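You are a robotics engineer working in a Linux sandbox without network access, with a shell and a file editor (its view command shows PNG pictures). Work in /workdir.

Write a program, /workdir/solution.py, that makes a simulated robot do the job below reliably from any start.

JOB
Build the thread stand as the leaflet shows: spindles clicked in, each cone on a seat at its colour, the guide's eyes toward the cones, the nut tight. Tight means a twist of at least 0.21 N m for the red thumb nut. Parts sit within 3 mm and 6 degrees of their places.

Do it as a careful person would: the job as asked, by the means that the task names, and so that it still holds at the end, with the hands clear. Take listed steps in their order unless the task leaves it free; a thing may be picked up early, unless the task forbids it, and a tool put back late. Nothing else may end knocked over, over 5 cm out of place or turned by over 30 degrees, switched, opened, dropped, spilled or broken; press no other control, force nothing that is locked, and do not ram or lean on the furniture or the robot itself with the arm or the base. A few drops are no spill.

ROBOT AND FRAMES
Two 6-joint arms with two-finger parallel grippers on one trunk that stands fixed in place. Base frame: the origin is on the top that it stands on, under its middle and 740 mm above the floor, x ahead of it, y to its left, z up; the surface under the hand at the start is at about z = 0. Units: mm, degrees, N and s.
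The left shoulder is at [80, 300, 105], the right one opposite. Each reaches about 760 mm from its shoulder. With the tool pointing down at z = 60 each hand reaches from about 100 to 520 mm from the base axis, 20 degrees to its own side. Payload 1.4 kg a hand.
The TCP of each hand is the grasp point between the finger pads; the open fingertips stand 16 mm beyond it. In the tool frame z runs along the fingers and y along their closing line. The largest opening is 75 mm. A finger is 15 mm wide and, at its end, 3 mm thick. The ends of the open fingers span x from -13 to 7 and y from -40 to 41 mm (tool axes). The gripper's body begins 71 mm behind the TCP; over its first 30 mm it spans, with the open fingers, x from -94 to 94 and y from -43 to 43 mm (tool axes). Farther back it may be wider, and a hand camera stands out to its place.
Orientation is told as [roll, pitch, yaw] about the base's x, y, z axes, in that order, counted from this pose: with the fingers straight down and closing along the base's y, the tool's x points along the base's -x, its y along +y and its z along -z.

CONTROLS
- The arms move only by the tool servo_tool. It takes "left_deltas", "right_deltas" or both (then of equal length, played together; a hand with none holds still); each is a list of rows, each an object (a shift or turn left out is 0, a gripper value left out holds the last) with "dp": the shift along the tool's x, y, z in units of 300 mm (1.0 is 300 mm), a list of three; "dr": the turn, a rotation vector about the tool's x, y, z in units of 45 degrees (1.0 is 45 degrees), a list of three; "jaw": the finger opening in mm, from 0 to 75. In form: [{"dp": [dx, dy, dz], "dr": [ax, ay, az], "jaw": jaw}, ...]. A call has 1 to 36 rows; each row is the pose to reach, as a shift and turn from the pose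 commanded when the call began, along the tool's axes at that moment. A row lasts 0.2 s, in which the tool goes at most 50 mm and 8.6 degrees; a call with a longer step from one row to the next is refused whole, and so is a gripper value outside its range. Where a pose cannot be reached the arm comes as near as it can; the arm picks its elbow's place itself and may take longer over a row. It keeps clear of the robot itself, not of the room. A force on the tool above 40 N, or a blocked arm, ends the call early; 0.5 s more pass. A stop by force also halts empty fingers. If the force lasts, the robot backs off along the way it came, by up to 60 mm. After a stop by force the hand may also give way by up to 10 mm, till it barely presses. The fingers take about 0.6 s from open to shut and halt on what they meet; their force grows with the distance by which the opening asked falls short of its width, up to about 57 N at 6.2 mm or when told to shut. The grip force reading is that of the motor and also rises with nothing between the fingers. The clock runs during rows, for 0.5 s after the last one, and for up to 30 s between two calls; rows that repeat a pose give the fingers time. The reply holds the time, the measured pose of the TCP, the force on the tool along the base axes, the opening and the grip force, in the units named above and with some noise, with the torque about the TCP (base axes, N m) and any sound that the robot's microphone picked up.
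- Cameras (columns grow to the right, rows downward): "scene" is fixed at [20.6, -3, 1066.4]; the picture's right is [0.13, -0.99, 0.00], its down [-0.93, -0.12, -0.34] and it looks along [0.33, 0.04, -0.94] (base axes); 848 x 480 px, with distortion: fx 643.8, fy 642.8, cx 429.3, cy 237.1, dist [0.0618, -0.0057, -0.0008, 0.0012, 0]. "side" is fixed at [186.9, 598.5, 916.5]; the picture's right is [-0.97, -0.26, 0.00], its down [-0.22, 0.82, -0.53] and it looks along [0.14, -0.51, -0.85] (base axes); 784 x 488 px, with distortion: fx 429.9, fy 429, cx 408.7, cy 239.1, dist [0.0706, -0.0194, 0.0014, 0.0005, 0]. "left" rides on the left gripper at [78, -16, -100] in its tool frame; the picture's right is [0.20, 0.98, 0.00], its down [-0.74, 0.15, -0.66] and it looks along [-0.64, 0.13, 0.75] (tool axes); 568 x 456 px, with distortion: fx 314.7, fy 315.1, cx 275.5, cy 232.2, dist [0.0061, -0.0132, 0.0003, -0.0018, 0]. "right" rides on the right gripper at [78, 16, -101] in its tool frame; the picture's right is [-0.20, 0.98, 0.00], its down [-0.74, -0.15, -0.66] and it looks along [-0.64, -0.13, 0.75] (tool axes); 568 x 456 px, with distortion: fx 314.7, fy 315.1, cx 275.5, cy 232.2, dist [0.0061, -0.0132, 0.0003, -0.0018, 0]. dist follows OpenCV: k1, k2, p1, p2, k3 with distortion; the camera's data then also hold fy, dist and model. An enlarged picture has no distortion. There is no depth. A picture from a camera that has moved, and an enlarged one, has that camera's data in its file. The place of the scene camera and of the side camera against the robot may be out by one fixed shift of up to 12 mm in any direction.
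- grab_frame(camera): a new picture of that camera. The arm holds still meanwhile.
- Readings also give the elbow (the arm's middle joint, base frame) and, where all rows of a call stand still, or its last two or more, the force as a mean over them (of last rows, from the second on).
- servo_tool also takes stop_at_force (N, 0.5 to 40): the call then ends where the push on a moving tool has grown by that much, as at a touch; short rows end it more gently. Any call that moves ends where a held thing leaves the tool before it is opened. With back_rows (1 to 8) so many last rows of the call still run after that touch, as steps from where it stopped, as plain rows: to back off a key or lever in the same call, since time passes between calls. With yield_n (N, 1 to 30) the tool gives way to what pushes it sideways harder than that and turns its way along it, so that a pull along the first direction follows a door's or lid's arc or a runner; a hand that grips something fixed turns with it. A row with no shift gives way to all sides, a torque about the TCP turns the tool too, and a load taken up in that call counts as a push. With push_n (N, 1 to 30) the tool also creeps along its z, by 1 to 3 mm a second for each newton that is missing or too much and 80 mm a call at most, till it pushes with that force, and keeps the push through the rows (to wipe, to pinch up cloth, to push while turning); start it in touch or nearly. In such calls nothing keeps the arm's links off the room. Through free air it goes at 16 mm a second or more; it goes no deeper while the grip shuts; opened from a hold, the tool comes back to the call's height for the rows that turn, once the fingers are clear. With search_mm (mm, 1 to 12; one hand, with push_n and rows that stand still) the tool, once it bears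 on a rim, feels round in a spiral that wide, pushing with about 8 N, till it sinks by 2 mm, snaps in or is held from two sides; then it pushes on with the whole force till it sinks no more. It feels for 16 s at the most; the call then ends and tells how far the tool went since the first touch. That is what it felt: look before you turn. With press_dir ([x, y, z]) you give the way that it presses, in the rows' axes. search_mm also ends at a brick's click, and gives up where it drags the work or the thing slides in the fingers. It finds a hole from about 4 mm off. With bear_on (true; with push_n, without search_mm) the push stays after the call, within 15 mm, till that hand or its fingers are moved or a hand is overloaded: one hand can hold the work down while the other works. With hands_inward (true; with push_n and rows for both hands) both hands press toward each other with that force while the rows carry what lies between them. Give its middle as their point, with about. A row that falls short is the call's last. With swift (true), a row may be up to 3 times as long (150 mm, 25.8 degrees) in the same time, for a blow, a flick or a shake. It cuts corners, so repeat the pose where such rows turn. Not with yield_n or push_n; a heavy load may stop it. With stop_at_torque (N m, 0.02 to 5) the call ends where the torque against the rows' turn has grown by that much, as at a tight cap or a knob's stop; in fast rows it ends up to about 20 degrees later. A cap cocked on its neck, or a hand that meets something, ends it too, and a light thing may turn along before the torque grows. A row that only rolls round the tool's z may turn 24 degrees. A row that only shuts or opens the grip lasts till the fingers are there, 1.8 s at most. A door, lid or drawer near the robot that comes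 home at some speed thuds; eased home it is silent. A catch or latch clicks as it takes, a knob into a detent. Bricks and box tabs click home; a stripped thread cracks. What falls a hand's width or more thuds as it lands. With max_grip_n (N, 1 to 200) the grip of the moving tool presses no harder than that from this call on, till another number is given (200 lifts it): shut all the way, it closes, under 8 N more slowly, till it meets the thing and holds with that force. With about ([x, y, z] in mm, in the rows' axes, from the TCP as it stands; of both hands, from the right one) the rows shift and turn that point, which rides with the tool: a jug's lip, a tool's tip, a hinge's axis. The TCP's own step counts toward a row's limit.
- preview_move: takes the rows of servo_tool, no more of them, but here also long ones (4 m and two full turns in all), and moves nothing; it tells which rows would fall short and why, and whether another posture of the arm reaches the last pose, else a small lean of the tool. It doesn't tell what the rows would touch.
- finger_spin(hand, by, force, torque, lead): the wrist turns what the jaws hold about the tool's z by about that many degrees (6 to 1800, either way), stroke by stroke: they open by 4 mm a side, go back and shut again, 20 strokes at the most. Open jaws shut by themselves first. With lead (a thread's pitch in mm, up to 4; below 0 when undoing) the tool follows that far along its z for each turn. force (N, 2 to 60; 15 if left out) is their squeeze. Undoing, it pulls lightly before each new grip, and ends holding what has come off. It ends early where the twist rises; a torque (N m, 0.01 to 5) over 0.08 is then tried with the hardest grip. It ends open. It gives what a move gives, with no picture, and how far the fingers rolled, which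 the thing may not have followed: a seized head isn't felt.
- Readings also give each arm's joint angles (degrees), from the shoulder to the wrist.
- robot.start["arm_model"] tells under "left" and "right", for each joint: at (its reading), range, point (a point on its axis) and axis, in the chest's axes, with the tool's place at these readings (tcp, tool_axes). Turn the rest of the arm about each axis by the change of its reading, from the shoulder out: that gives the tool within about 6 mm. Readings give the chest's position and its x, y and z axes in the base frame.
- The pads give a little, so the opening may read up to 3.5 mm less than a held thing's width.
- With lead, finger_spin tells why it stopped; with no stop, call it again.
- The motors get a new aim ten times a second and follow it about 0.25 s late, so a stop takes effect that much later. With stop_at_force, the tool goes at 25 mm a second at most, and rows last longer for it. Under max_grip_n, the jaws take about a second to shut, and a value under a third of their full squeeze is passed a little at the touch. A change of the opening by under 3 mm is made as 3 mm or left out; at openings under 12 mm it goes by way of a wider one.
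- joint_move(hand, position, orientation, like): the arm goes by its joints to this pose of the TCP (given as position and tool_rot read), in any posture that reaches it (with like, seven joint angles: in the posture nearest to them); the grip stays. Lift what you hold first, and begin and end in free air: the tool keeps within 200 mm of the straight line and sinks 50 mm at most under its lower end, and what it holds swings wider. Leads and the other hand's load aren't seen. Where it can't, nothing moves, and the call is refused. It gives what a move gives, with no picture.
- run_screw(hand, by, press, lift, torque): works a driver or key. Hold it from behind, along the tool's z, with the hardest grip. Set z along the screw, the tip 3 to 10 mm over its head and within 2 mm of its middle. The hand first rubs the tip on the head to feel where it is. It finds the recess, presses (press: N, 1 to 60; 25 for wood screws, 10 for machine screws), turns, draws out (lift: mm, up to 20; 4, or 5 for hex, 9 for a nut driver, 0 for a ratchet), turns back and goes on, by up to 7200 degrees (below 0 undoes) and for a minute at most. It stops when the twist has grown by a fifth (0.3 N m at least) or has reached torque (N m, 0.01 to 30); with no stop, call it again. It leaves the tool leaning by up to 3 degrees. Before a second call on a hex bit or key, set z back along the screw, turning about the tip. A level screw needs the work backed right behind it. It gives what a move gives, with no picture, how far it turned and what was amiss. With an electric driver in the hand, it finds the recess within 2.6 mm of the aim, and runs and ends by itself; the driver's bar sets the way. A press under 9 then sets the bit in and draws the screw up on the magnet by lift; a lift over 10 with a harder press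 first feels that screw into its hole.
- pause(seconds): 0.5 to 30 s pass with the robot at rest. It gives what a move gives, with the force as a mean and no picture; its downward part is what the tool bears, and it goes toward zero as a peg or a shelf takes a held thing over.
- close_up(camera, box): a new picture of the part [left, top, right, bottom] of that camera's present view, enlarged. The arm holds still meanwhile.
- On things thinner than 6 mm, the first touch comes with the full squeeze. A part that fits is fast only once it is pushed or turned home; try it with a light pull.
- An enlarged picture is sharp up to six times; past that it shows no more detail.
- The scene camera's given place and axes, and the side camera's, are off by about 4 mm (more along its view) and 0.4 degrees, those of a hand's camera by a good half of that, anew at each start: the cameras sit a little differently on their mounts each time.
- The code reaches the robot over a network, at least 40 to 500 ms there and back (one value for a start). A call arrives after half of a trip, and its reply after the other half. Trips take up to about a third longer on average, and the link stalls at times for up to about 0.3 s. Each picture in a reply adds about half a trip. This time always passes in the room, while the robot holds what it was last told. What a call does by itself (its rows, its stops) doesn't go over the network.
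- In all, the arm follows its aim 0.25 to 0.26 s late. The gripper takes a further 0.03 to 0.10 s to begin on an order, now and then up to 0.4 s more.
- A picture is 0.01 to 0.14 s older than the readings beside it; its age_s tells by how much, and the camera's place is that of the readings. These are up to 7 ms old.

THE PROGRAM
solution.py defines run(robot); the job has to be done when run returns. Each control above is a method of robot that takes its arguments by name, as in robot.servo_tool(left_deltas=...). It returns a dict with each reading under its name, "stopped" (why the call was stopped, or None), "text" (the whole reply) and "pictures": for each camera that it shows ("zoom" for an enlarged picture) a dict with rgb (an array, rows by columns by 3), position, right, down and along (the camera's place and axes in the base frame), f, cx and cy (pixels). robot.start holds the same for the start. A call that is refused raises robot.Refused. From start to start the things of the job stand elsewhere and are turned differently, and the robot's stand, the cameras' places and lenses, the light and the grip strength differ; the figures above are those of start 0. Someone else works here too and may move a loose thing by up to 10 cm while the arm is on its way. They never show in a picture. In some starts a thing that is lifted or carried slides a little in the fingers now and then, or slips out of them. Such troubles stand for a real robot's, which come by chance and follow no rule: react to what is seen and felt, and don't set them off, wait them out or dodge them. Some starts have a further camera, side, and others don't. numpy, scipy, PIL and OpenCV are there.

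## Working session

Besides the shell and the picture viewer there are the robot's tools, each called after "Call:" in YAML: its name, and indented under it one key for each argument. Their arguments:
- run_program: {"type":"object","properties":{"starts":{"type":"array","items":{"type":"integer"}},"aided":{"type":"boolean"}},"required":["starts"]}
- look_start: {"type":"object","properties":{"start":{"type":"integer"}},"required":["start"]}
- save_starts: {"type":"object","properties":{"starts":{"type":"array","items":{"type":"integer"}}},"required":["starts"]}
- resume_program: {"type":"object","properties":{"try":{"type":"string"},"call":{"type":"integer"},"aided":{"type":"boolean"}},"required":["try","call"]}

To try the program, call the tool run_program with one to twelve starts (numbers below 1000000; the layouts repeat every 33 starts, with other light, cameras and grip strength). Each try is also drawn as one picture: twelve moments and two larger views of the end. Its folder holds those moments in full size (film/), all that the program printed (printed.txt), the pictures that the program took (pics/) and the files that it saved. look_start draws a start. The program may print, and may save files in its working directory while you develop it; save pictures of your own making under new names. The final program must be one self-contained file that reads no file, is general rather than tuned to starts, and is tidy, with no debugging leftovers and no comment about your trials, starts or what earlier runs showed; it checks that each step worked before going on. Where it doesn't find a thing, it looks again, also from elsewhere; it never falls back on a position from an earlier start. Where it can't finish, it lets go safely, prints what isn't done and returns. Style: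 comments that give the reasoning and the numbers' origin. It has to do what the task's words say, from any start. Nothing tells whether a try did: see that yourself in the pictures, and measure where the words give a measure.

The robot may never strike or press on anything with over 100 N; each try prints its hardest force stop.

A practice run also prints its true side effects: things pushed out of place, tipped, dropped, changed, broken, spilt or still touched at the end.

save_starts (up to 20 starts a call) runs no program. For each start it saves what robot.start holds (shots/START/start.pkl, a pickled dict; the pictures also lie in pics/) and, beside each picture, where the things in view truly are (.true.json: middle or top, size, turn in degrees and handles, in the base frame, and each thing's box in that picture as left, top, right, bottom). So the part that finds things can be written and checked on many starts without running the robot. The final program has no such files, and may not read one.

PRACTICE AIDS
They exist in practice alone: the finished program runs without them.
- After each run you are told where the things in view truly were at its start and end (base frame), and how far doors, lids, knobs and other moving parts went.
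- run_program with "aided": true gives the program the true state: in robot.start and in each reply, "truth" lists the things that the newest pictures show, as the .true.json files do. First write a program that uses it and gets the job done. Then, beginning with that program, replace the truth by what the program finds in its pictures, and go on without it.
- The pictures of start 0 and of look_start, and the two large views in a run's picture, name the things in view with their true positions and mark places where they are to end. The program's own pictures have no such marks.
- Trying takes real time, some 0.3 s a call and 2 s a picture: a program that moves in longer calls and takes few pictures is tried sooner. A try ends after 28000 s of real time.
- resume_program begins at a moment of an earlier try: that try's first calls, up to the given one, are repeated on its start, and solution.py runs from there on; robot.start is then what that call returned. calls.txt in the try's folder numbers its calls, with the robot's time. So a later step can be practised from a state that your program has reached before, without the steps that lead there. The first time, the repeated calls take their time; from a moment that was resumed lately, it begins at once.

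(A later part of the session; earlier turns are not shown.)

```bash
cd /workdir; cat src/55_finding.py src/60_calibrate.py
```

```text
# ----------------------------------------------------------------------------------------------
# Finding. Colour tells roughly where a thing may be, and its edges then confirm and place it.
# ----------------------------------------------------------------------------------------------
# A tint is a colour's logarithm: green, red over green and blue over green, each less the table's
# in the same camera. That takes out the light's and the camera's cast.
TINTS = {"table": (0, 0, 0), "shade": (-0.6, 0.02, 0), "white": (0.52, 0.23, 0.07), "grey": (-0.08, 0.18, 0.14),
         "black": (-0.8, 0.19, 0.08), "wood": (-0.12, 0.42, -0.2), "red": (-0.7, 1.25, 0),
         "teal": (0.1, -0.25, 0.04), "pink": (-0.2, 0.59, 0.15), "purple": (-0.84, 0.53, 0.73),
         "yellow": (-0.07, 0.33, -0.8)}
THREADS = ("teal", "pink", "purple", "yellow", "black")
LAYERS = (2, 10, 18, 28, 50, 80, 140, 220)
GRID = 4.0


def logs(rgb):
    r, g, b = np.moveaxis(np.log(np.maximum(rgb, 0) + 4), -1, 0)
    return np.stack([g, r - g, b - g], -1)


def table_colours(views):
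    """For each camera, the middle colour of the work area, most of which is bare table."""
    points = np.array([(x, y, 0.0) for x in range(150, 520, 12) for y in range(-500, 500, 12)])
    samples = collections.defaultdict(list)
    for view in views:
        samples[view.camera.name].append(logs(view.sample(view.project(points)[None])[0])[view.sees(points)])
    return {name: np.median(np.vstack(rows), 0) for name, rows in samples.items()}


def tint_gaps(colours, names=TINTS):
    """How unlike each of the named tints the colours are. Brightness counts less, as shading moves it."""
    return np.linalg.norm((colours[..., None, :] - [TINTS[name] for name in names]) * (0.3, 1, 1), axis=-1)


def tint_picture(view, table):
    """The number of the nearest tint for each pixel."""
    colours = logs(view.image) - table
    bare = np.abs(colours[..., 1:]).max(-1) < 0.05
    if bare.mean() > 0.05:
        colours[..., 0] -= np.median(colours[bare, 0])
    return tint_gaps(colours).argmin(-1).astype(np.uint8)


def thin_picture(view):
    """Where something thin stands out from what lies behind it, as bright steel does in any colour."""
    behind = cv2.medianBlur(np.clip(view.image, 0, 255).astype(np.uint8), 31)
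    stands_out = np.abs(np.log((view.image + 4) / (behind + 4.0))).max(-1) > 0.1
    return cv2.morphologyEx(stands_out.astype(np.uint8), cv2.MORPH_CLOSE, np.ones((5, 5), np.uint8))


def yaws(step, span=360):
    return turn(2, np.arange(0, span, step) * DEG)


def look_over(cell, low, high, times):
    """Takes pictures from above till each point of an area that a hand can reach is in so many."""
    points = np.array([(x, y, 10.0) for x in np.arange(low[0], high[0], 25) for y in np.arange(low[1], high[1], 25)])
    reaches = np.array([np.linalg.norm(points - arm.foot[:3, 3], axis=1) for arm in cell.arms])
    lacking = times * ((reaches.min(0) > 80) & (reaches.min(0) < 640) & (np.linalg.norm(points, axis=1) > 110))
    views = []
    for arm, reach in zip(cell.arms, reaches):
        mine = (reach <= reaches.min(0)) | bool(cell.other(arm).held)
        if not (lacking * mine).any():
            continue
        postures = np.vstack([cell.outlooks(arm, target, (300, 560), (50, 88), count=1000)
                              for target in cell.random.choice(points[lacking * mine > 0], 40)])
        postures = np.array(list(itertools.islice(cell.free(arm, cell.random.permutation(postures)), 300)))
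        covers = np.array([cell.sight(arm, q, points, cell.standing(), 680) for q in postures])
        while len(postures):
            gains = covers @ (np.maximum(lacking, 0) * mine)
            k = np.argmax(gains / (2 + np.abs(postures - arm.q).max(1)))
            if gains[k] < 4 + 0.008 * len(points):
                break
            rows = cell.route(arm, postures[k], tries=6)
            if rows is not None:
                arm.follow(rows)
                views.append(cell.view(arm))
                views[-1].blockers += [each.held.at(each.held.T) for each in cell.arms if each.held]
                lacking = lacking - covers[k]
            covers[k] = False
        cell.park(arm)
    cell.tables = table_colours(views) | cell.tables
    return views


def confirm(views, thing, known, reaches, tumbled=False):
    """Fits a thing that lies about right to the edges. Returns the share of them that it found.
    A thing that has tumbled may lie at any slant and height."""
    views = [view for view in views if len(view.outline(thing, known)[0]) > 20]
    for reach in reaches:
        if tumbled:
            middle, angle = shift(apply(inv(thing.T), thing.middle())), 1.5 * reach / thing.size()
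            tips = [middle @ pose(np.multiply(axis, angle)) @ inv(middle) for axis in
                    itertools.product((0, -1, 1), (0, -1, 1), (0, -1, 1) if thing.shape is BAR else (0,))]
            sweep(views, thing, tips, reach, reach / 3, known, np.eye(3))
        else:
            home_in(views, thing, reach, known)
    thing.cov = spread(thing.T, (5, 5, 20 * (thing.shape in (MAST, BAR)) + 0.01), (5, 5, 5)) if tumbled else lying(thing)
    for _ in range(2):
        fit(views, [thing], 4, known)
    lay_on_table(thing)
    return sweep(views, thing.at(thing.T), KEYED, 1, 2, known)


class Survey:
    """For points in layers over an area, the share of the pictures that show each tint there.
    Inside a thing, all of them show its tint."""

    def __init__(self, views, tables, low, high):
        self.views = views
        self.points = np.stack(np.meshgrid(LAYERS, *(np.arange(a, b, GRID) for a, b in zip(low, high)),
                                           indexing="ij"), -1)[..., [1, 2, 0]]
        counts = np.zeros((len(TINTS) + 1, *self.points.shape[:3]), np.float32)
        coarse = self.points[:, ::3, ::3]
        for view in views:
            seen = view.sees(coarse.reshape(-1, 3)).reshape(coarse.shape[:3]).repeat(3, 1).repeat(3, 2)
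            cells = np.nonzero(seen[:, 1:counts.shape[2], 1:counts.shape[3]])
            u, v = np.clip(view.project(self.points[cells]) + 0.5, 0, view.lens.size - 1).astype(int).T
            heeded = 1 - view.ignored[v, u]
            counts[(tint_picture(view, tables[view.camera.name])[v, u], *cells)] += heeded
            counts[(-1, *cells)] += heeded * thin_picture(view)[v, u]
        self.shares = dict(zip((*TINTS, "thin"), counts / (counts[:-1].sum(0) + 0.3)))

    def places(self, shape, tints, poses, known):
        """Scores and poses, best first, at which the shape is filled with its tint and its foot is
        not ringed by it. The poses tell how it may lie; they are shifted all over the area."""
        share = sum(self.shares[tint] for tint in tints.split())
        for thing in known:
            near = np.linalg.norm(self.points - thing.middle(), axis=-1) < thing.size() / 2 + 6
            near[near] = thing.shape.gap(apply(inv(thing.T), self.points[near])) < 4
            share[near] = 0
        half = int(np.linalg.norm(shape.corners, axis=1).max() / GRID) + 6
        plane = np.moveaxis(np.mgrid[-half:half + 1, -half:half + 1, :1] * GRID, 0, -1)[:, :, 0]
        scores = np.zeros((len(poses), *share.shape[1:]), np.float32)
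        for score, T in zip(scores, poses):
            gaps = np.array([shape.gap(apply(inv(T), plane + UP * z)) for z in LAYERS])
            inside = gaps <= 0
            around = (gaps > 8) & (gaps < 20) & (inside.any((1, 2)).cumsum() == 1)[:, None, None]
            for layer, kernel in zip(share, inside / inside.sum() - around / around.sum()):
                if kernel.any():
                    score += cv2.filter2D(layer, -1, kernel.astype(np.float32), borderType=cv2.BORDER_CONSTANT)
        best, which = scores.max(0), scores.argmax(0)
        peaks = np.argwhere((best == cv2.dilate(best, np.ones((half // 2 + 1,) * 2, np.uint8))) & (best > 0.15))
        return sorted(((best[i, j], shift(*self.points[0, i, j, :2], 0) @ poses[which[i, j]]) for i, j in peaks),
                      key=lambda place: -place[0])

    def find(self, name, shape, tint, poses, known, variants=KEYED, tumbled=False):
        """The best match for a thing, or None. Variants are turns that its colour cannot tell apart."""
        best, merit = None, 0
        # The leaflet's white merges with the wall's, so its colour places it poorly.
        reaches = (60, 20) if shape is LEAFLET else (12, 6, 3) if tumbled else (8 + Thing(name, shape, None).size() / 30,)
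        for colour, T in self.places(shape, tint, poses, known)[:5]:
            for variant in variants if colour + 1.5 > merit else ():
                thing = Thing(name, shape, T @ variant)
                edges = confirm(self.views, thing, known, reaches, tumbled)
                note("candidate", [thing], float(colour), float(edges))
                if edges > MATCH and thing.seen > 20 and colour + 2 * edges > merit:
                    best = thing
                    merit = best.merit = colour + 2 * edges
        return best


def lying(thing):
    """How a thing may differ from where it was found. Only the bar may lie off the table top."""
    cov = spread(np.eye(4), (0.01, 0.01, 3), (6, 6, 0.2))
    if thing.shape is BAR:
        cov += spread(thing.T, (1, 4, 4), (0, 0, 0)) + spread(np.eye(4), (0, 0, 0), (0, 0, 7))
    return cov


def lay_on_table(thing):
    thing.T = shift(-UP * min(apply(thing.T, thing.shape.corners)[:, 2].min(), 0)) @ thing.T


TABLE, WORK_AREA = ((40, -720), (800, 720)), ((110, -680), (640, 680))
END_FOR_END = turn(2, [0, np.pi])


def bar_rolls(*degrees):
    return [shift(5.8 * UP) @ flip @ turn(0, roll * DEG) @ shift(-5.8 * UP) for roll in degrees for flip in END_FOR_END]


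def find_rack(survey, known):
    """The rack with the five spindles and the mast, which stand in it 42 mm apart. They tell it
    from the bar's wooden rest. Bright steel mirrors the table, so only its edges show."""
    known, best, merit = list(known), [], 0.3
    for _ in range(2):
        rack = survey.find("rack", RACK, "wood", yaws(4, 180), known)
        if not rack:
            break
        known.append(rack)
        for T in rack.T @ END_FOR_END:
            load = [Thing("mast", MAST, T @ shift(105, 0, 7)),
                    *(Thing("spindle", SPINDLE, T @ shift(x, 0, 9)) for x in range(-105, 64, 42))]
            # The mast shows by what rises above the spindles.
            low = Thing("spindles", Shape([box((90, 120), (-15, 15), (0, 110))]), T)
            score = np.average([sweep(survey.views, part.at(part.T), KEYED, 3, 1.5, known + [low] * (part is load[0]))
                                for part in load], weights=(3, 1, 1, 1, 1, 1))
            note("rack end", float(score))
            if score > merit:
                best, merit = [rack, *load], score
    return best


def find_all(cell, views):
    """All that the pictures show, the base first. Large things come first, as they hide others."""
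    survey, known = Survey(views, cell.tables, *TABLE), cell.things[:1]

    def seek(name, shape, tint, poses, variants=KEYED):
        known.extend(filter(None, [survey.find(name, shape, tint, poses, known, variants)]))

    seek("leaflet", LEAFLET, "white", turn(2, np.arange(-130, -49, 4) * DEG))
    known += find_rack(survey, known)
    seek("bar", BAR, "black", shift(7 * UP) @ yaws(3, 180), bar_rolls(0, -90))
    seek("rest", REST, "wood", yaws(4, 180))
    for tint in THREADS:
        seek(f"{tint} cone", CONE, tint, KEYED)
    for _ in HOLES:
        seek("seat", SEAT, "grey", KEYED)
    seek("nut", NUT, "red", KEYED)
    # What stands on the table sets the cameras right, and these then give the bar's height.
    loose = [thing for thing in known[1:] if thing.cov is not None]
    for view in views:
        view.camera.cov = spread(view.camera.T, [0.3] * 3, [2.5] * 3)
    for thing in loose:
        thing.cov = lying(thing)
    fit(views, [known[0].at(known[0].T), *loose], 4, [thing for thing in known[1:] if thing not in loose])
    for thing in loose:
        lay_on_table(thing)
    return known


def read_marks(cell, views):
    """The thread colour that belongs at each hole, from the marks on the base's front edge."""
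    base, gaps = cell.things[0], []
    for x, _ in HOLES:
        points = apply(base.T, [(x + along, -55.5, PLATE_TOP) for along in (-8, 0, 8)])
        colours = [logs(view.sample(view.project(points)[None])[0]) - cell.tables[view.camera.name]
                   for view in views if view.sees(points, cell.things[1:]).all()]
        if not colours:
            return None
        gaps.append(tint_gaps(np.median(np.vstack(colours), 0), THREADS))
    note("marks", np.array(gaps).round(2).tolist())
    return [THREADS[k] for k in linear_sum_assignment(gaps)[1]]


# ----------------------------------------------------------------------------------------------
# Calibration. Each arm looks at the stand's base from several postures. The base's edges tell
# where the camera truly was, and the arm's model is fitted to that.
# ----------------------------------------------------------------------------------------------
def rise_from_start(cell):
    """Straight up, tipping outward as the wrist needs it, and then to the parking places."""
    for arm in cell.arms:
        arm.take_up_command()
        arm.glide(shift(*arm.tcp()[:2, 3], 290) @ tool_turn(arm.q[0], 35 * DEG), 35)
        cell.park(arm)


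def fit_base(view, base, doubt):
    """The base as one picture shows it, which may be up to doubt mm off its place."""
    seen = base.at(base.T)
    if doubt > 4:
        sweep([view], seen, turn(2, np.arange(-6, 6.1, 1.5) * DEG * doubt / 50), doubt, doubt / 10)
    for reach in (max(doubt / 6, 4), 3):
        seen.cov = spread(seen.T, (4, 4, 3), (10, 10, 15))
        fit([view], [seen], reach)
    note("base sighting", view.camera.name, [view], [seen], twist_between(base.T, seen.T))
    return seen


def find_base(cell, fixed):
    """The cameras' places do not agree yet, so the base is placed by one picture alone. Where an
    arm hides it from the fixed cameras, a hand looks closely at whatever has its colour."""
    for view in fixed:
        base = Survey([view], cell.tables, *TABLE).find("base", BASE, "white", yaws(4, 180), [], END_FOR_END)
        if base and base.support >= 0.7 and base.seen >= 150:
            return base
    survey = Survey(look_over(cell, *WORK_AREA, 2), cell.tables, *TABLE)
    for _, T in survey.places(BASE, "white", yaws(4, 180), [])[:3]:
        arm = min(cell.arms, key=lambda arm: np.linalg.norm((T - arm.foot)[:3, 3]))
        cell.go_and_look(arm, cell.outlooks(arm, T[:3, 3], (300, 500), (45, 88)), apply(T, BASE.creases[::8, :3]), [])
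        view = cell.view(arm)
        cell.park(arm)
        seen = max((fit_base(view, Thing("base", BASE, T @ end), 50) for end in END_FOR_END), key=lambda seen: seen.seen)
        if seen.support >= 0.7 and seen.seen >= 150:
            return seen.at(level(*seen.T[:2, 3], 0, yaw_of(seen.T)))
    raise Trouble("the base is not to be seen")


def mast_room(cell, *groups):
    """Room to keep out of round the rack, whose mast is the one tall part, as the first of some
    groups of pictures shows it: a list of one thing or none."""
    for views in groups:
        for rack in find_rack(Survey(views, cell.tables, *TABLE), [])[:1]:
            return [Thing("rack", Shape([box((-170, 170), (-55, 55), (0, 205))]), rack.T)]
    return []


def sight_base(cell, arm, base, doubt):
    """A posture, the base's pose in the camera's frame, and that measure's weight; or None."""
    view = cell.view(arm)
    seen = fit_base(view, base, doubt)
    if seen.support < 0.6 or seen.seen < 120:
        return None
    # The model itself is good to about 0.08 degrees and 0.35 mm.
    cov = seen.posterior + spread(seen.T, [0.08] * 3, [0.35] * 3)
    return arm.q, arm.way, inv(view.camera.T) @ seen.T, np.linalg.cholesky(inv(cov)).T


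def fit_model(sightings, base, guess):
    """Fits the errors of the arms, and the base's place on the table. Returns the misfits."""
    arms = [arm for arm in sightings if sightings[arm]]
    data = {arm: [np.array(column) for column in zip(*sightings[arm])] for arm in arms}

    def unpack(x):
        T = nudged(guess, np.array([0, 0, DEG * x[2], 10 * x[0], 10 * x[1], 0]))
        return T, ERRORS[:, 0] + ERRORS[:, 1] * x[3:].reshape(len(arms), -1)

    def misfit(x):
        T, errors = unpack(x)
        parts, zeros = [], []
        for arm, e in zip(arms, errors):
            q, way, seen, weight = data[arm]
            twists = twist_between(T, arm.frames(q, way, e)[-1] @ arm.lens_mount(e) @ seen)
            parts.append(np.einsum("nij,nj->ni", weight, twists).ravel())
            home = arm.foot @ shift(HOME) @ TOOL_DOWN
            zeros.append((arm.frames(solve_joints(arm.foot, home), 0, e)[-1] - home)[:3, 3])
        return np.concatenate([*parts, *zeros, x])

    start = np.concatenate([np.zeros(3), *((arm.errors - ERRORS[:, 0]) / ERRORS[:, 1] for arm in arms)])
    result = least_squares(misfit, start, loss="soft_l1", f_scale=3, max_nfev=25)
    base.T, errors = unpack(result.x)
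    for arm, e in zip(arms, errors):
        arm.errors = e
    return np.linalg.norm(result.fun[:-len(start) - 3 * len(arms)].reshape(-1, 6), axis=1)


def calibrate(cell, base, sightings, guess, count, distance, elevation):
    """Takes count more sightings with each arm, from postures unlike those so far."""
    marks = BASE.creases[::8, :3]
    for arm in cell.arms:
        postures = cell.outlooks(arm, base.middle(), distance, elevation, count=40000)[:800]
        visited, wanted = [entry[0] for entry in sightings[arm]], len(sightings[arm]) + count
        for _ in range(2 * count):
            novelty = np.min([np.linalg.norm(postures - q, axis=1) for q in visited or [arm.q]], 0)
            if len(sightings[arm]) == wanted or not cell.go_and_look(
                    arm, postures, apply(base.T, marks), cell.things[1:],
                    20 * (arm.slack(postures) < 5) - 3 * novelty * bool(visited), 0.7):
                break
            visited.append(arm.q)
            # A joint that stays 3 degrees behind its aim bears on its stop, which bends the arm.
            eased_in = np.abs(arm.aim - arm.q).max() < 3 * DEG
            sighting = eased_in and sight_base(cell, arm, base, (50, 40, 30, 20, 12)[min(len(sightings[arm]), 4)])
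            if sighting:
                sightings[arm].append(sighting)
                note("model", arm.name, arm.q / DEG, fit_model(sightings, base, guess)[-1])
        if len(sightings[arm]) < wanted - 2:
            raise Trouble(f"the {arm.name} camera does not show the base clearly")
        cell.park(arm)
```

```bash
cd /workdir; cat src/65_planning.py
```

```text
# ----------------------------------------------------------------------------------------------
# Planning. A grip is the tool's pose in the part's frame, and a stance is an arm with a grip at
# one place. Costs weigh strain, closeness and risk: about 2 is easy.
# ----------------------------------------------------------------------------------------------
Kind = collections.namedtuple("Kind", "grips turns force")
Move = collections.namedtuple("Move", "arm grip meeting")
Plan = collections.namedtuple("Plan", "cost moves")
NO_PLAN = Plan(np.inf, [])
GAPE = 17  # the fingers open this much wider than the part
AWKWARD = 9  # above this cost it is worth changing the grip on the way


class Grip:
    """A grip's cost, pose and width. roll is how the part will move as the fingers shut, and
    fallen tells a grip that is meant for a part that has fallen over."""

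    def __init__(self, cost, pose, width, roll=KEYED[0], fallen=False):
        self.cost, self.pose, self.width, self.roll, self.fallen = cost, pose, width, roll, fallen

    def turned(self, spin):
        return Grip(self.cost, spin @ self.pose, self.width, self.roll)


def upright_grip(height, tilt, pad=0.0):
    """The part's axis passes between the pads at this height, pad mm beyond the TCP."""
    return shift(0, 0, height) @ tool_turn(0, tilt * DEG) @ shift(0, 0, -pad)


def tip_grip(tilt, height=0.0):
    """For low parts: the fingertips' lowest corner stays at least 2 mm above the underside."""
    return upright_grip(max(height, 2 + 6 * np.cos(tilt * DEG) + 6.5 * abs(np.sin(tilt * DEG))), tilt, 9)


def resting(shape, tilt):
    """The shape's pose on the table when it is tipped by so many degrees about its y axis."""
    T = turn(1, tilt * DEG)
    return shift(-UP * apply(T, shape.corners)[:, 2].min()) @ T


# How each part can come to rest on the table, as tilts that follow from its outline.
RESTS = {BASE: (0,), SEAT: (0, 122), NUT: (0, 180, 90), CONE: (0, 94.2), SPINDLE: (92.8,), MAST: (90,), BAR: (0,)}


def fallen_grips(shape, heights, width):
    """Grips from above, at heights along the axis of a part that has fallen over."""
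    rests = [resting(shape, tilt) for tilt in RESTS[shape] if tilt]
    return [Grip(1 + abs(t - 10) / 25, inv(rest) @ shift(x, 0, 0) @ flip @ tip_grip(t, z), width, fallen=True)
            for rest in rests for x, _, z in apply(rest, np.outer(heights, UP))
            for t in (10, 30, -15, -32) for flip in END_FOR_END]


def bar_grips(places, sides, width, depth, leans=(0,)):
    """At places between the eyes, from the sides at these angles. At the end of its reach a hand
    may lean across the bar; shutting then rolls the bar up onto an edge."""
    grips = []
    for t, x, side, flip, lean in itertools.product((10, 25, -15, 35, 41), places, sides, END_FOR_END, leans):
        frame = shift(x, 0, 5.8) @ turn(0, side * DEG)
        roll = shift(UP * (width + GAPE) / 2 * abs(np.sin(lean * DEG))) @ turn(0, lean * DEG)
        grips.append(Grip(abs(t - 10) / 30 + abs(x) / 60 + abs(lean) / 5,
                          frame @ flip @ shift(0, 0, -depth / 2) @ tip_grip(t), width, frame @ roll @ inv(frame)))
    return grips


# The wrist cannot point the tool straight down above z = 180, so tall work needs a tilt. At 10
# degrees the wrist lies over the TCP, which suits a hard push; at 45 the camera would meet the bar.
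# A low grip on a spindle leaves its top to the other hand. The mast is taken as low as the
# gripper's body allows, so that the camera sees its foot. Cones and seats are hollow, so they get
# a light grip.
KINDS = {
    SPINDLE: Kind([Grip(abs(t - 10) / 15, upright_grip(78, t), 10) for t in (10, 20, 0, 30, 40, 50, 60)]
                  + [Grip(5, upright_grip(38, t), 10) for t in (35, 50, 65)]
                  + fallen_grips(SPINDLE, (35, 65, 85), 10), ROUND, 60),
    SEAT: Kind([Grip(abs(t - 10) / 25, upright_grip(20, t, 6), 25) for t in (10, 20, 0, 30, 40, -15, -30, 55, -42)]
               + fallen_grips(SEAT, (2,), 54), ROUND, 25),
    CONE: Kind([Grip(abs(t - 25) / 30, upright_grip(72, t, 4), 40) for t in (25, 15, 35, 45, 0, 55, -15, -30)]
               + fallen_grips(CONE, (30,), 45) + fallen_grips(CONE, (66,), 41), ROUND, 18),
    MAST: Kind([Grip(abs(t - 20) / 20, upright_grip(max(MAST_TOP - 67 / np.cos(t * DEG), 100), t, 5), 14)
                for t in (20, 10, 30, 40, 0, 50, 60)] + fallen_grips(MAST, (55, 105), 14), SQUARE, 60),
    BAR: Kind(bar_grips((-20, 20), (0, 180), 20, 12, (0, -10, 10, -15, 15))
              + bar_grips((-108, -34, 34, 108), (90, -90), 12, 20), KEYED, 60),
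    NUT: Kind([Grip(abs(t - 20) / 40, shift(0, 0, 2) @ tip_grip(t), 30) for t in (26, 32, 38, 43, 10, 0, -15, -30)]
              + fallen_grips(NUT, (10,), 30), ROUND, 40),
}


def strain(arm, q, least=3):
    """A straight wrist is the most exact, and postures near a limit leave no room to correct."""
    slack = arm.slack(q).min(-1)
    return np.where(slack > least, ((q[..., 4] / 0.7) ** 2 + (q[..., 5] / 1.8) ** 2).mean(-1)
                    + np.maximum(10 - slack, 0) / 7, np.inf)


def stance(cell, arm, width, tools, rise, around, press=0):
    """Of several tool poses, the one that is best to come to, to press down from with so many N,
    and to rise from by so many mm: its cost and its index."""
    q = arm.joints_for(np.stack([tools @ shift(0, 0, -40), tools @ shift(0, 0, -20), tools,
                                 shift(UP * rise / 2) @ tools, shift(UP * rise) @ tools], 1))
    lowest = apply(tools, hand_shape(width + GAPE).corners)[..., 2].min(1)
    # A grip that has been made is a little off the planned one, so it gets some grace.
    grace = 2 * bool(arm.held)
    costs = np.where(lowest > 0.5 - grace, strain(arm, q, 3 - grace), np.inf) + cell.random.uniform(0, cell.whim, len(tools))
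    best = (np.inf, None)
    for k in np.argsort(costs):
        if costs[k] >= best[0]:
            break
        gaps = [*cell.room(arm, q[k, :3], width + GAPE, around), *cell.room(arm, q[k, 3:], width, around)]
        if press:
            gaps += list(arm.own_room(arm.bear(tools[k], tools[k, :3, 3], -press * UP)[None], width))
        cost = costs[k] + (max(15 - min(gaps), 0) / 6) ** 2
        if min(gaps) > 2.5 - cell.whim and cost < best[0]:
            best = (cost, k)
    return best


def stances(cell, part, T, rise, around, choices=None, taking=False):
    """For each arm and grip that can have the part at T: the cost, and how the grip is turned
    about the part's axis. Choices are pairs of an arm and a grip."""
    kind, found = KINDS[part.shape], {}
    if choices is None:
        fallen = lean_of(T) > 45 * DEG and part.shape is not BAR
        choices = itertools.product(cell.arms, [grip for grip in kind.grips if grip.fallen == fallen])
    for arm, grip in choices:
        tools = T @ kind.turns @ (grip.roll @ grip.pose if taking else grip.pose)
        cost, k = stance(cell, arm, grip.width, tools, rise, around, 30 * (part.shape is SPINDLE and not taking))
        if cost < np.inf:
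            found[arm, grip] = (cost + grip.cost / 2, kind.turns[k])
    return found


def present_grip(arm):
    """The grip as it truly is. It costs more with each attempt that has failed."""
    return Grip(4 * arm.cell.whim, inv(arm.in_hand), round(arm.hold) + 1)


def outset(cell, part, around):
    """The stances from which the part's way can begin."""
    for arm in cell.arms:
        if arm.held is part:
            return {(arm, present_grip(arm)): (0, KEYED[0])}
    return stances(cell, part, part.T, 30, around, taking=True)


@functools.lru_cache(None)
def hand_gaps(shape, giver, give, take):
    """For each turn of the second grip about the part's axis, the gap between the two hands as
    one comes and the other goes."""
    def hand(arm, grip, tools):
        return [Thing("hand", hand_shape(grip.width + GAPE * gaping), tools) for gaping in (0, 1)] + [
            Thing("camera", CAMERA_CASE, tools @ arm.mount)]

    taker, turns = giver.cell.other(giver), KINDS[shape].turns
    return np.min([clearance(hand(taker, take, turns @ take.pose @ shift(0, 0, -coming)),
                             hand(giver, give, give.pose @ shift(0, 0, -going)))
                   for coming, going in ((0, 0), (30, 0), (0, 30))], 0)


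def in_both_hands(cell, part, arms, grips, apart):
    """Poses in the air at which both arms reach the part, the easiest first, each with its cost,
    the second grip's turn and the arms' postures as they draw back. Such poses are rare, so the
    best tenth of a random lot is scattered anew, twice."""
    count, low, high = 3000, (200, -220, 200), (500, 220, 420)
    spins = cell.random.choice(np.flatnonzero(apart > 4), count)
    poses = np.tile(np.eye(4), (count, 1, 1))
    poses[:, :3, :3] = Rotation.from_quat(cell.random.normal(size=(count, 4))).as_matrix()
    poses[:, :3, 3] = cell.random.uniform(low, high, (count, 3))
    for scatter in (0.3, 0.2, 0):
        tools = [poses @ grips[0].pose, poses @ KINDS[part.shape].turns[spins] @ grips[1].pose]
        ways = np.array([arm.joints_for(np.stack([T @ shift(0, 0, -back) for back in (0, 40, 80)], 1))
                         for arm, T in zip(arms, tools)])
        costs = sum(strain(arm, way, -90 if scatter else 3) for arm, way in zip(arms, ways))
        costs += np.maximum(20 - apart[spins], 0) / 4
        for T in tools:
            # The part's weight tends to swing it round between the pads.
            levers = apply(poses, [(part.shape.low + part.shape.high) / 2])[:, 0] - T[:, :3, 3]
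            costs += (np.einsum("ni,ni->n", np.cross(levers, UP), T[:, :3, 1]) / 60) ** 2
        if scatter:
            keep = np.argsort(costs)[:count // 10].repeat(10)
            poses, spins = poses[keep], spins[keep]
            poses[:, :3, :3] = Rotation.from_rotvec(cell.random.normal(0, scatter, (count, 3))).as_matrix() @ poses[:, :3, :3]
            poses[:, :3, 3] = np.clip(cell.random.normal(poses[:, :3, 3], 160 * scatter), low, high)
    return [(costs[k], poses[k], spins[k], ways[:, k]) for k in np.argsort(costs)[:np.isfinite(costs).sum()]]


@functools.lru_cache(None)
def meeting(part, giver, give, take):
    """Where in the air an arm can pass the part to the other: the cost, the part's pose, and the
    turn of the second grip about the part's axis."""
    cell = giver.cell
    arms, grips, around = (giver, cell.other(giver)), (give, take), cell.standing(part)
    apart = hand_gaps(part.shape, giver, give, take)
    for cost, T, spin, ways in in_both_hands(cell, part, arms, grips, apart)[:120:3]:
        bodies = [arm.body(way[0], grip.width + GAPE) for arm, way, grip in zip(arms, ways, grips)]
        gaps = [*clearance([part.at(T[None])], around + cell.fixtures + bodies[0][3:] + bodies[1][3:]) - 15]
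        needed = min(apart[spin] - 2, 15)
        for arm, way, grip, body in zip(arms, ways, grips, bodies[::-1]):
            # Neither arm may cut off the other's way to its parking place.
            home = way[2] + np.outer(np.linspace(0, 1, 14) ** 2, arm.parked() - way[2])
            for postures, things in ((way, around), (home, [part.at(T)])):
                if min(gaps) > needed:
                    gaps += list(cell.room(arm, postures, grip.width + GAPE, things + body))
        if min(gaps) > needed:
            return cost, T, KINDS[part.shape].turns[spin]
    return np.inf, None, None


def chains(cell, part, starts, ends):
    """Lists of arms and grips, with their least costs, that lead from a stance at a start to one
    at an end. If no one grip does that well, the part changes hands once or twice."""
    def cheapest(options):
        ranked = sorted(options, key=lambda option: options[option][0])
        return [option for arm in cell.arms for option in [each for each in ranked if each[0] is arm][:24]]

    found = [(starts[option][0] + ends[option][0], [option]) for option in starts if option in ends]
    if all(cost > AWKWARD for cost, _ in found):
        for first, last in itertools.product(cheapest(starts), cheapest(ends)):
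            cost = starts[first][0] + ends[last][0] + 3
            if first[0] is last[0]:
                found += [(cost + 3 + grip.cost, [first, (cell.other(first[0]), grip), last])
                          for grip in KINDS[part.shape].grips if grip.cost < 1.3]
            else:
                found.append((cost, [first, last]))
    return sorted(found, key=lambda entry: entry[0])


def best_plan(cell, part, starts, ends, longest=3):
    """The cheapest plan with so many grips at the most."""
    best, searches = NO_PLAN, 0
    for cost, chain in chains(cell, part, starts, ends):
        if cost >= best.cost or searches > 200:
            break
        passes = [(giver, give, take) for (giver, give), (_, take) in zip(chain, chain[1:])]
        if len(chain) > longest or not all(hand_gaps(part.shape, *each).max() > 4 for each in passes):
            continue
        spin = starts[chain[0]][1]
        moves = [Move(chain[0][0], chain[0][1].turned(spin), None)]
        for giver, give, take in passes:
            more, T, further = meeting(part, giver, give, take)
            cost, searches = cost + more / 2, searches + 1
            if cost >= best.cost:
                break
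            moves.append(Move(cell.other(giver), take.turned(spin @ further), T @ inv(spin)))
            spin = spin @ further
        else:
            best = Plan(cost, moves)
    return best


def plan(cell, part, goal, rise, around=None, longest=3):
    """The best way to take the part to a goal pose that is entered from rise mm above."""
    around = cell.standing(part) if around is None else around
    starts = outset(cell, part, around)
    best = best_plan(cell, part, starts, stances(cell, part, goal, rise, around, starts), 1)
    if best.cost > AWKWARD and longest > 1:
        ends = stances(cell, part, goal, rise, around) | stances(cell, part, goal, rise, around, starts)
        best = best_plan(cell, part, starts, ends, longest)
    return best


def free_spots(cell, part, around):
    """Poses on the table with room round them, those within easy reach first."""
    spots = np.array([(x, y, 0.0) for x in range(150, 520, 30) for y in range(-540, 541, 30)])
    around = [*around, *cell.fixtures[1:], *(link for arm in cell.arms for link in arm.body()[-2:])]
    gaps = np.min([thing.shape.gap(apply(inv(thing.T), spots + 10 * UP)) for thing in around], 0)
    reaches = np.array([np.linalg.norm(spots - arm.foot[:3, 3], axis=1) for arm in cell.arms])
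    costs = (np.abs(reaches - 330).min(0) + np.abs(reaches - 330).mean(0)) / 100 - np.minimum(gaps, 120) / 40
    chosen = []
    for spot in spots[np.argsort(costs)]:
        if all(np.linalg.norm(spot - other) > 55 for other in chosen):
            poses = shift(spot) @ (yaws(45) if part.shape is BAR else KEYED)
            poses = poses[clearance([part.at(poses)], around) > 25]
            chosen += [spot] * bool(len(poses))
            yield from poses


def plan_relay(cell, part, goal, rise, later=None):
    """A way to a spot on the table from which one grip takes the part on to its goal, once things
    stand as they will later. Returns the cost of both, the plan for the first and the spot."""
    around = cell.standing(part)
    later = around if later is None else later
    starts, ends = outset(cell, part, around), stances(cell, part, goal, rise, later)
    best = (np.inf, NO_PLAN, None)
    if starts and ends and 0 in RESTS[part.shape]:
        for tried, T in enumerate(itertools.islice(free_spots(cell, part, around + later), 120)):
            onward = best_plan(cell, part, stances(cell, part, T, 30, later, ends, True), ends, 1).cost
            if onward < best[0]:
                there = stances(cell, part, T, 30, around) | stances(cell, part, T, 30, around, starts)
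                first = best_plan(cell, part, starts, there, 2)
                if first.cost + onward < best[0]:
                    best = (first.cost + onward, first, T)
            if tried >= 8 and best[0] < np.inf:
                break
    return best


def best_spin(cell, arm, goal, rise):
    """A round or square part may arrive spun about its own axis, as suits the arm best. The grip
    is a little off the planned one, so it gets 3 mm of grace."""
    part = arm.held
    for _, spin in stances(cell, part, shift(3 * UP) @ goal, rise - 3, cell.standing(), [(arm, present_grip(arm))]).values():
        return spin
    raise Trouble(f"the {arm.name} hand cannot bring the {part.name} there")
```

```bash
cd /workdir; cat src/70_handling.py src/80_fitting.py
```

```text
# ----------------------------------------------------------------------------------------------
# Handling. The hand comes and goes along its own axis, which keeps the part in its camera's view,
# and it lifts and lowers straight up and down.
# ----------------------------------------------------------------------------------------------
def free_length(arm, T, way, longest):
    """How far, up to longest mm, the tool can go from T along a direction."""
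    lengths = np.arange(0, longest + 1, 5)
    poses = np.array([shift(way * length) @ T for length in lengths])
    blocked = np.flatnonzero(arm.slack(arm.joints_for(poses)) < 2)
    return lengths[max(blocked[0] - 1, 0)] if len(blocked) else lengths[-1]


def clear_of(part, T):
    """How far back along its axis the tool must be for even shut fingers to clear the part."""
    backs = np.arange(10, 130, 5)
    hands = Thing("hand", hand_shape(0), np.array([T @ shift(0, 0, -back) for back in backs]))
    return backs[np.argmax(clearance([hands], [part]) > 8)]


def loose_in_hand(part, tool):
    """Between flat pads a part can slide and swing, but hardly leave their plane."""
    lever = np.eye(6)
    lever[3:, :3] = np.cross(np.eye(3), part.T[:3, 3] - tool[:3, 3]).T
    return lever @ spread(tool, (0.7, 2, 1), (2, 0.8, 2)) @ lever.T


def landmark(cell, target, *without):
    """A target as a fit may move it, and the other things. The mast has play in its socket. The
    base lies flat, and the spindles that have clicked in are one with it."""
    if target.shape is MAST:
        return target.at(target.T, spread(target.T, (1, 1, 1.5), (2, 2, 1))), cell.standing(target, *without)
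    fast = [thing for thing in cell.standing(*without) if thing.shape is SPINDLE and thing.site]
    shape = Assembly([(BASE, KEYED[0]), *((SPINDLE, thing.site.pose) for thing in fast)])
    return (Thing(target.name, shape, target.T, spread(target.T, (0.3, 0.3, 0.5), (2.5, 2.5, 1.5))),
            cell.standing(target, *fast, *without))


def seek_in_hand(views, arm, part, reach, others):
    """The part may have slid between the pads, by up to so many mm and degrees."""
    step = min(200 / part.size(), 2)
    ticks = np.arange(-(reach // step), reach // step + 1) * step
    sweep(views, part, inv(arm.in_hand) @ turn(1, ticks * DEG) @ arm.in_hand, reach, 1 + (reach > 15), others,
          arm.tcp()[:3, [0, 2]].T)


def take_bearings(cell, view, point, reach):
    """Sets a hand's camera right by the things round a point. At the end of its reach an arm may
    be 12 mm off its model, and one thin part does not tell in which way. Returns on how many
    edge samples that rests."""
    near = [thing for thing in cell.standing() if thing.shape in RESTS and np.linalg.norm(thing.middle() - point) < 230]
    supposed, others = view.camera.T, cell.standing(*near)
    group = Thing("group", Assembly([(thing.shape, thing.T) for thing in near]), np.eye(4))
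    sweep([view], group, KEYED, reach, 1, others, across_sight(view, point))
    view.camera.T, near = inv(group.T) @ supposed, [thing.at(thing.T) for thing in near]
    for span in (4, 2.5, 2.5):
        view.camera.cov = spread(view.camera.T, [reach / 20] * 3, [reach / 2] * 3)
        fit([view], near, span, others, {view.camera: supposed})
    view.camera.cov, evidence = None, sum(thing.seen for thing in near if thing.support > 0.6)
    if evidence < 40 and reach < 14:
        view.camera.T = supposed
        return take_bearings(cell, view, point, 14)
    return evidence


def sight_standing(cell, arm, part, drift, reach):
    """Measures a standing part. Returns the drift: the shift from true poses to those that the
    arm's model has here."""
    view = cell.view(arm, apply(drift, part.middle()), min(0.8 * part.size(), 200) + 2 * reach + 20)
    supposed, others = view.camera.T, cell.standing(part)
    view.camera.T = inv(drift) @ supposed
    evidence = take_bearings(cell, view, part.middle(), reach)
    seen = part.at(part.T, spread(np.eye(4), (0.3, 0.3, 1), (1, 1, 0.5)))
    fit([view], [seen], 2.5, others)
    # What is nearly hidden is taken on trust; the fingers will tell.
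    showing = len(view.outline(seen, others)[0]) > 25
    if showing and (seen.support < 0.7 or part.shape is BAR):
        moved = part.at(part.T, spread(np.eye(4), (0.4, 0.4, 3), (5, 5, 1.5)))
        home_in([view], moved, 12, others)
        fit([view], [moved], 2.5, others, {moved: part.T})
        seen = max(seen, moved, key=lambda thing: thing.seen)
    note("inspect", [view], [seen], twist_between(part.T, seen.T), twist_between(seen.T, supposed @ inv(view.camera.T) @ seen.T), evidence)
    if seen.support < SURE[part.shape] if showing else evidence < 40:
        raise Lost(part, "is not where it was")
    part.T = seen.T
    return supposed @ inv(view.camera.T)


def sight_offered(cell, arm, part, reach):
    """Measures a part in the other hand."""
    view = cell.view(arm, part.middle(), min(0.8 * part.size(), 200) + 2 * reach + 20)
    seen, others, giver = part.at(part.T), cell.standing(), cell.other(arm)
    seek_in_hand([view], giver, seen, reach, others)
    sweep([view], seen, KEYED, 4, 1, others, across_sight(view, part.middle()))
    seen.cov = loose_in_hand(seen, giver.tcp()) + spread(seen.T, [0.3] * 3, [2] * 3)
    fit([view], [seen], 2.5, others)
    note("offered", [view], [seen], twist_between(part.T, seen.T))
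    # Where little of it shows, that little has to match well.
    if seen.support >= (MATCH if seen.seen > 25 else 0.8) and seen.seen >= 10:
        part.T, giver.in_hand = seen.T, inv(giver.tcp()) @ seen.T
    elif reach < 25:
        sight_offered(cell, arm, part, 25)
    else:
        raise Lost(part, "is not where it was")


def take_hold(cell, arm, part, grip):
    """Comes up to the part, looking as it comes, and shuts the fingers on it."""
    G, drift = grip.roll @ grip.pose, np.eye(4)
    T = part.T @ G
    near = clear_of(part, T)
    far = free_length(arm, T, -T[:3, 2], near + 40)
    cell.travel(arm, arm.joints_for(T @ shift(0, 0, -far)), grip.width + GAPE)
    for reach in (14, 5) if far > near + 10 else (14,):
        if reach == 5:
            arm.glide(T @ shift(0, 0, -near))
        if part in cell.standing():
            drift = sight_standing(cell, arm, part, drift, reach)
        else:
            sight_offered(cell, arm, part, reach)
        T = drift @ part.T @ G
    arm.glide(T, 12)
    arm.settle(T, 1.0)
    note("at grip", twist_between(T, arm.tcp()))
    arm.jaws(0, 6, max_grip_n=KINDS[part.shape].force)
    note("shut", arm.gape(), arm.reading("gripper_force"), twist_between(T, arm.tcp()))
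    # The pads give, so the opening may read 3.5 mm under the part's width.
    if not grip.width - 5 < arm.gape() < grip.width + 3:
        arm.jaws(grip.width + GAPE)
        arm.glide(T @ shift(0, 0, -far))
        raise Lost(part, "was missed by the fingers")
    # Shutting squares the part between the pads, so only a miss within their plane remains.
    miss = twist_between(np.eye(4), inv(arm.tcp()) @ T) * (0, 1, 0, 1, 0, 1)
    arm.held, arm.in_hand, arm.hold = part, nudged(np.eye(4), miss) @ inv(grip.pose), arm.gape()
    part.T = arm.tcp() @ arm.in_hand


def lift(cell, arm, least):
    """Straight up by so many mm, or more till the held part is free of what it stood in."""
    heights = np.arange(least, 130, 5)
    poses = np.array([shift(UP * height) @ arm.held.T for height in heights])
    height = heights[np.argmax(clearance([arm.held.at(poses)], cell.standing()) > 8)]
    arm.glide(shift(UP * free_length(arm, arm.tcp(), UP, height)) @ arm.tcp(), 12)
    note("lifted", arm.gape(), arm.reading("contact_force"))


def draw_back(arm, part, least=0):
    T = arm.tcp()
    arm.glide(T @ shift(0, 0, -free_length(arm, T, -T[:3, 2], max(clear_of(part, T) + 15, least))), 15)


def let_go(arm, back=0):
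    """Takes the strain out of the arm, so that it does not spring, then opens and draws back."""
    part = arm.held
    arm.ramp([arm.q])
    arm.jaws(arm.gape() + GAPE)
    arm.held = None
    draw_back(arm, part, back)


def hand_over(cell, part, move):
    """The other arm brings the part to the meeting, and this move's arm takes it there."""
    giver = cell.other(move.arm)
    cell.travel(giver, giver.joints_for(move.meeting @ inv(giver.in_hand)))
    take_hold(cell, move.arm, part, move.grip)
    let_go(giver, 80)
    cell.park(giver)


def take_up(cell, part, moves):
    """Follows a plan till the part is in its last grip. Returns the arm that has it."""
    cell.park(cell.other(moves[0].arm))
    if moves[0].arm.held is not part:
        part.haunts = [part.T]
        take_hold(cell, moves[0].arm, part, moves[0].grip)
        lift(cell, moves[0].arm, 50)
    for move in moves[1:]:
        hand_over(cell, part, move)
    return moves[-1].arm


def watch(cell, arm, goal, depth):
    """Brings the other arm's camera to see the held part enter its goal, from the side of this
    arm's camera. It leaves this arm room to go down and to draw back."""
    watcher, point, down = cell.other(arm), goal[:3, 3] + UP * depth, goal @ inv(arm.in_hand)
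    ahead = arm.joints_for(np.array([down @ shift(0, 0, -back) for back in (0, 35, 70)]))
    sight = (arm.tcp() @ arm.lens_mount())[:3, 3] - point
    postures = cell.outlooks(watcher, point, (200, 520), (12, 50))
    across = (watcher.frames(postures)[-1] @ watcher.lens_mount())[:, :3, 3] - point
    alike = np.abs(unit(across[:, :2]) @ unit(sight[:2]))
    costs = 4 * alike ** 2 + np.linalg.norm(across, axis=1) / 100
    points = point + np.array(list(itertools.product((-12, 12), (-12, 12), (2, 25))))
    blockers = [*cell.standing(), *arm.body()]
    if arm.held.shape is BAR:
        # Seen from its end, the bar would hide the mast.
        points = point + np.outer((25, -8, -20, -32, -44, -56), UP)
        blockers = [arm.held.at(shift(UP * (depth + 4)) @ goal), *(b for b in blockers if b.shape is not MAST)]
    with cell.avoiding([part for q in ahead[joint_room(ahead) > 0] for part in arm.body(q, 60)[:6]]):
        return [watcher] if cell.go_and_look(watcher, postures, points, blockers, costs, 1.0) else []


def sight_work(cell, eyes, target, point, width, search):
    """Measures the held part and its target in the same pictures. Their distance from each other
    is then exact, whatever the arms' models miss. The part is sought so many mm round its place in
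    the hand; 0 if that has just been measured. Returns the target as the first eye has it."""
    arm, (seen, others) = eyes[0], landmark(cell, target)
    part, tool = arm.held.at(arm.held.T), arm.tcp()
    views = [cell.view(eye, point, width) for eye in eyes]
    if search:
        seek_in_hand(views, arm, part, search, [seen, *others])
    part.cov = loose_in_hand(part, tool) * (1 if search else 0.15)
    for view in views[1:]:
        # The two arms' models differ by a mm or two, so the second camera is set by what both see.
        view.camera.cov = spread(view.camera.T, [0.15] * 3, [1.5] * 3)
    priors = {t: t.T for t in (part, seen, *(view.camera for view in views))}
    align(views, [part, seen], point, max(5, search / 2), others)
    fit(views, [part, seen], 1.8, others, priors)
    note("work", views, [part, seen], twist_between(tool @ arm.in_hand, part.T), twist_between(target.T, seen.T))
    if min(part.support, seen.support) < 0.6 and search < 25:
        return sight_work(cell, eyes, target, point, 260, 25)
    if seen.support < MATCH and seen.showing > 30:
        cell.things[0].lost = True
        raise Lost(target, "is not where it was")
    if min(part.support, seen.support) < MATCH:
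        raise Trouble(f"the {part.name} and its place do not show clearly")
    arm.held.T, arm.in_hand = part.T, inv(tool) @ part.T
    return seen


# ----------------------------------------------------------------------------------------------
# Fitting. A site is a part's final pose in its target's frame, and how deep it goes in.
# ----------------------------------------------------------------------------------------------
Site = collections.namedtuple("Site", "target pose depth")


def tool_for(arm, goal, height):
    """The tool's pose that has the held part so high over its goal."""
    return shift(UP * height) @ goal @ inv(arm.in_hand)


def offset(arm, goal):
    return arm.held.T[:3, 3] - goal[:3, 3]


def push(arm, goal, force, height=None):
    """Presses on the held part's foot with a force (N) while it stands upright over its goal."""
    height = offset(arm, goal)[2] if height is None else height
    arm.ramp([arm.bear(tool_for(arm, goal, height), goal[:3, 3] + UP * height, force)])


def line_up(cell, eyes, site, rim, widths, within):
    """Brings the part to hang 4 mm over a rim, looking once for each width of picture. Returns its
    goal as the carrying arm has it."""
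    arm = eyes[0]
    for look, width in enumerate(widths):
        mouth = apply(site.target.T @ site.pose, UP * rim)
        seen = sight_work(cell, eyes, site.target, (mouth + arm.held.middle()) / 2 if look == 0 else mouth + 12 * UP,
                          width, 10 if look == 0 else 0)
        goal = seen.T @ site.pose
        T = tool_for(arm, goal, rim + 4)
        if look == 0:
            arm.glide(T, 10)
        arm.settle(T, within, arm.in_hand[:3, 3])
        note("lined up", twist_between(T @ arm.in_hand, arm.held.T))
    return goal


def enter(arm, goal, rim, deep, wiggle):
    """Lowers the part some mm past a rim, and tells whether it went in. If it lands on the rim, it
    is pushed lightly, turning some degrees to and fro, and the second time toward the middle."""
    arm.glide(tool_for(arm, goal, rim - deep), 3)
    for step in range(3):
        off = offset(arm, goal)
        note("enter", off - UP * rim, arm.reading("contact_force"))
        # The wrist is so soft that a part skids far once it slides. One that has gone about as far
        # aside as down is on the rim rather than in the hole.
        aside = np.linalg.norm(off[:2])
        inside = rim - off[2] > max(deep / 2, 1.5 * aside)
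        if inside or step == 2 or aside > 9:
            return inside
        push(arm, goal @ turn(2, wiggle * DEG * (-1) ** step),
             -(2.5 + 0.5 * step) * (UP + 0.1 * step * unit(off * (1, 1, 0))), off[2] - 1)


def thread_in(cell, eyes, site, rim, deep, wiggle=0.0, widths=(150, 90), within=0.5):
    """Takes the part past a rim and returns its goal. Where it misses, it is lifted and lined up
    anew. Friction may lead it astray alike each time, so the later aims lie 1 mm to three sides."""
    for aside in [KEYED[0], KEYED[0], *(shift(T[:3, 0]) for T in yaws(120))]:
        goal = line_up(cell, eyes, site._replace(pose=site.pose @ aside), rim, widths, within)
        if enter(eyes[0], goal, rim, deep, wiggle):
            return goal @ inv(aside)
        eyes[0].glide(shift(11 * UP) @ eyes[0].tcp(), 6)
    raise Trouble(f"the {eyes[0].held.name} does not go in")


def lower(arm, goal):
    """Slides the part down to its goal, 20 mm at a time, and presses it there lightly."""
    while offset(arm, goal)[2] > 4:
        before = offset(arm, goal)[2]
        arm.glide(tool_for(arm, goal, max(before - 20, 0)), 7)
        note("lower", offset(arm, goal), arm.reading("contact_force"))
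        if offset(arm, goal)[2] > before - 2:
            break
    push(arm, goal, -4 * UP)
    note("down", twist_between(goal, arm.held.T), arm.reading("contact_force"))
    if offset(arm, goal)[2] > 8:
        raise Trouble(f"the {arm.held.name} is stuck on its way down")


def click_home(arm, goal):
    """Pushes harder step by step till the click is heard; push fits take up to 25 N. A hand that
    has sunk 9 mm too deep is sliding down the spindle."""
    clicks = arm.cell.clicks
    with contextlib.suppress(Stopped):
        for force in range(10, 38, 4):
            if arm.cell.clicks == clicks and offset(arm, goal)[2] > -9:
                push(arm, goal, -force * UP, 1)
                note("press", force, twist_between(goal, arm.held.T), arm.reading("contact_force"))
    push(arm, goal, -2 * UP, 0)


def measure(cell, arm, part, site):
    """By how many mm a part that has been let go sits too high, as this arm's camera sees it."""
    target, others = landmark(cell, site.target, part)
    goal = target.T @ site.pose
    view = cell.view(arm, apply(goal, UP * min(part.shape.high[2] / 2, 40)), 260 if site.target.shape is BASE else 110)
    seen = part.at(goal)
    align([view], [target], goal[:3, 3], 5, [*others, seen])
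    fit([view], [target], 2, [*others, seen])
    goal, others = target.T @ site.pose, [*others, target]
    turns = turn(2, np.arange(-10, 11) * DEG) if part.shape is BAR else KEYED
    home, raised = part.at(goal), part.at(goal)
    # What it sits in or on lets it stray sideways by a mm or two only.
    sweep([view], home, turns, 3, 0.5, others)
    raised.T = level(*goal[:3, 3], yaw_of(home.T))
    sweep([view], raised, [shift(UP * height) for height in np.arange(3, site.depth + 3)], 3, 1, others)
    for seen in (home, raised):
        seen.cov = spread(seen.T, (1.5, 1.5, 3 if part.shape in (MAST, BAR) else 0.01), (1, 1, 1))
        fit([view], [seen], 2, others, {seen: level(*goal[:2, 3], seen.T[2, 3], yaw_of(seen.T))})
    # Long upright edges fit at any height, and a shadow may pass for a nearer rim. So the raised
    # pose has to fit well, and clearly better.
    seen = raised if raised.support > max(home.support + 0.08, 0.66) else home
    note("hyp", [home, raised], float(raised.T[2, 3] - goal[2, 3]))
    note("measure", [view], [seen, target], twist_between(goal, seen.T))
    if seen.support < MATCH:
        raise Lost(cell.things[0] if target.support < MATCH and target.seen else part, "is not in its place")
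    return seen.T[2, 3] - goal[2, 3]


def rise_for(part, site):
    """How high over its site the part comes in."""
    return site.depth + (8 if part.shape is NUT else 15)


def install(cell, arm, site):
    """Puts the held part into its site, lets go of it and checks that it sits there."""
    part, clicks = arm.held, cell.clicks
    spun = site._replace(pose=site.pose @ best_spin(cell, arm, site.target.T @ site.pose, rise_for(part, site)))
    goal = site.target.T @ spun.pose
    part.haunts.append(goal)
    cell.travel(arm, arm.joints_for(tool_for(arm, goal, rise_for(part, site))))
    # Cones and seats have 3 mm to spare over a spindle's point. The rest need a second camera,
    # and so do a new attempt and a hand whose own camera sees little of the base.
    close, (target, others) = part.shape not in (SEAT, CONE), landmark(cell, site.target)
    watched = close or cell.whim or len(cell.view(arm, part.middle(), 260).outline(target, [part, *others])[0]) < 40
    eyes = [arm] + (watch(cell, arm, goal, site.depth) if watched else [])
    if part.shape is NUT:
        # The nut slides 9 mm down the stud before the thread takes it.
        goal = thread_in(cell, eyes, spun, site.depth, 9, 10)
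        for angle in (10, -10):
            push(arm, goal @ turn(2, angle * DEG), -4 * UP, 6)
    elif close:
        goal = thread_in(cell, eyes, spun, site.depth, 5, 1.5)
        if part.shape is BAR:
            # Past the stud comes the square tenon, and meanwhile the mast may have tipped in its play.
            arm.glide(tool_for(arm, goal, 19), 5)
            goal = thread_in(cell, eyes, spun, 12, 6, 2, (110, 90))
        (click_home if part.shape is SPINDLE else lower)(arm, goal)
    else:
        lower(arm, thread_in(cell, eyes, spun, site.depth, 10, 0, (260,), 1))
    let_go(arm)
    part.T = site.target.T @ site.pose
    if part.shape is not NUT:
        too_high = measure(cell, arm, part, site)
        part.T = shift(too_high * UP) @ part.T
        if too_high > 3:
            raise Trouble(f"the {part.name} sits {too_high:.0f} mm too high")
    if part.shape is SPINDLE and cell.clicks == clicks:
        raise Trouble("the spindle has not clicked in")
    part.site = site
    cell.park(cell.other(arm))


def set_down(cell, arm, goal):
    """Stands the held part on the table."""
    part = arm.held
    goal = goal @ best_spin(cell, arm, goal, 25)
    cell.travel(arm, arm.joints_for(tool_for(arm, goal, 25)))
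    lower(arm, goal)
    let_go(arm)
    part.T = level(*part.T[:2, 3], 0, yaw_of(part.T))
```

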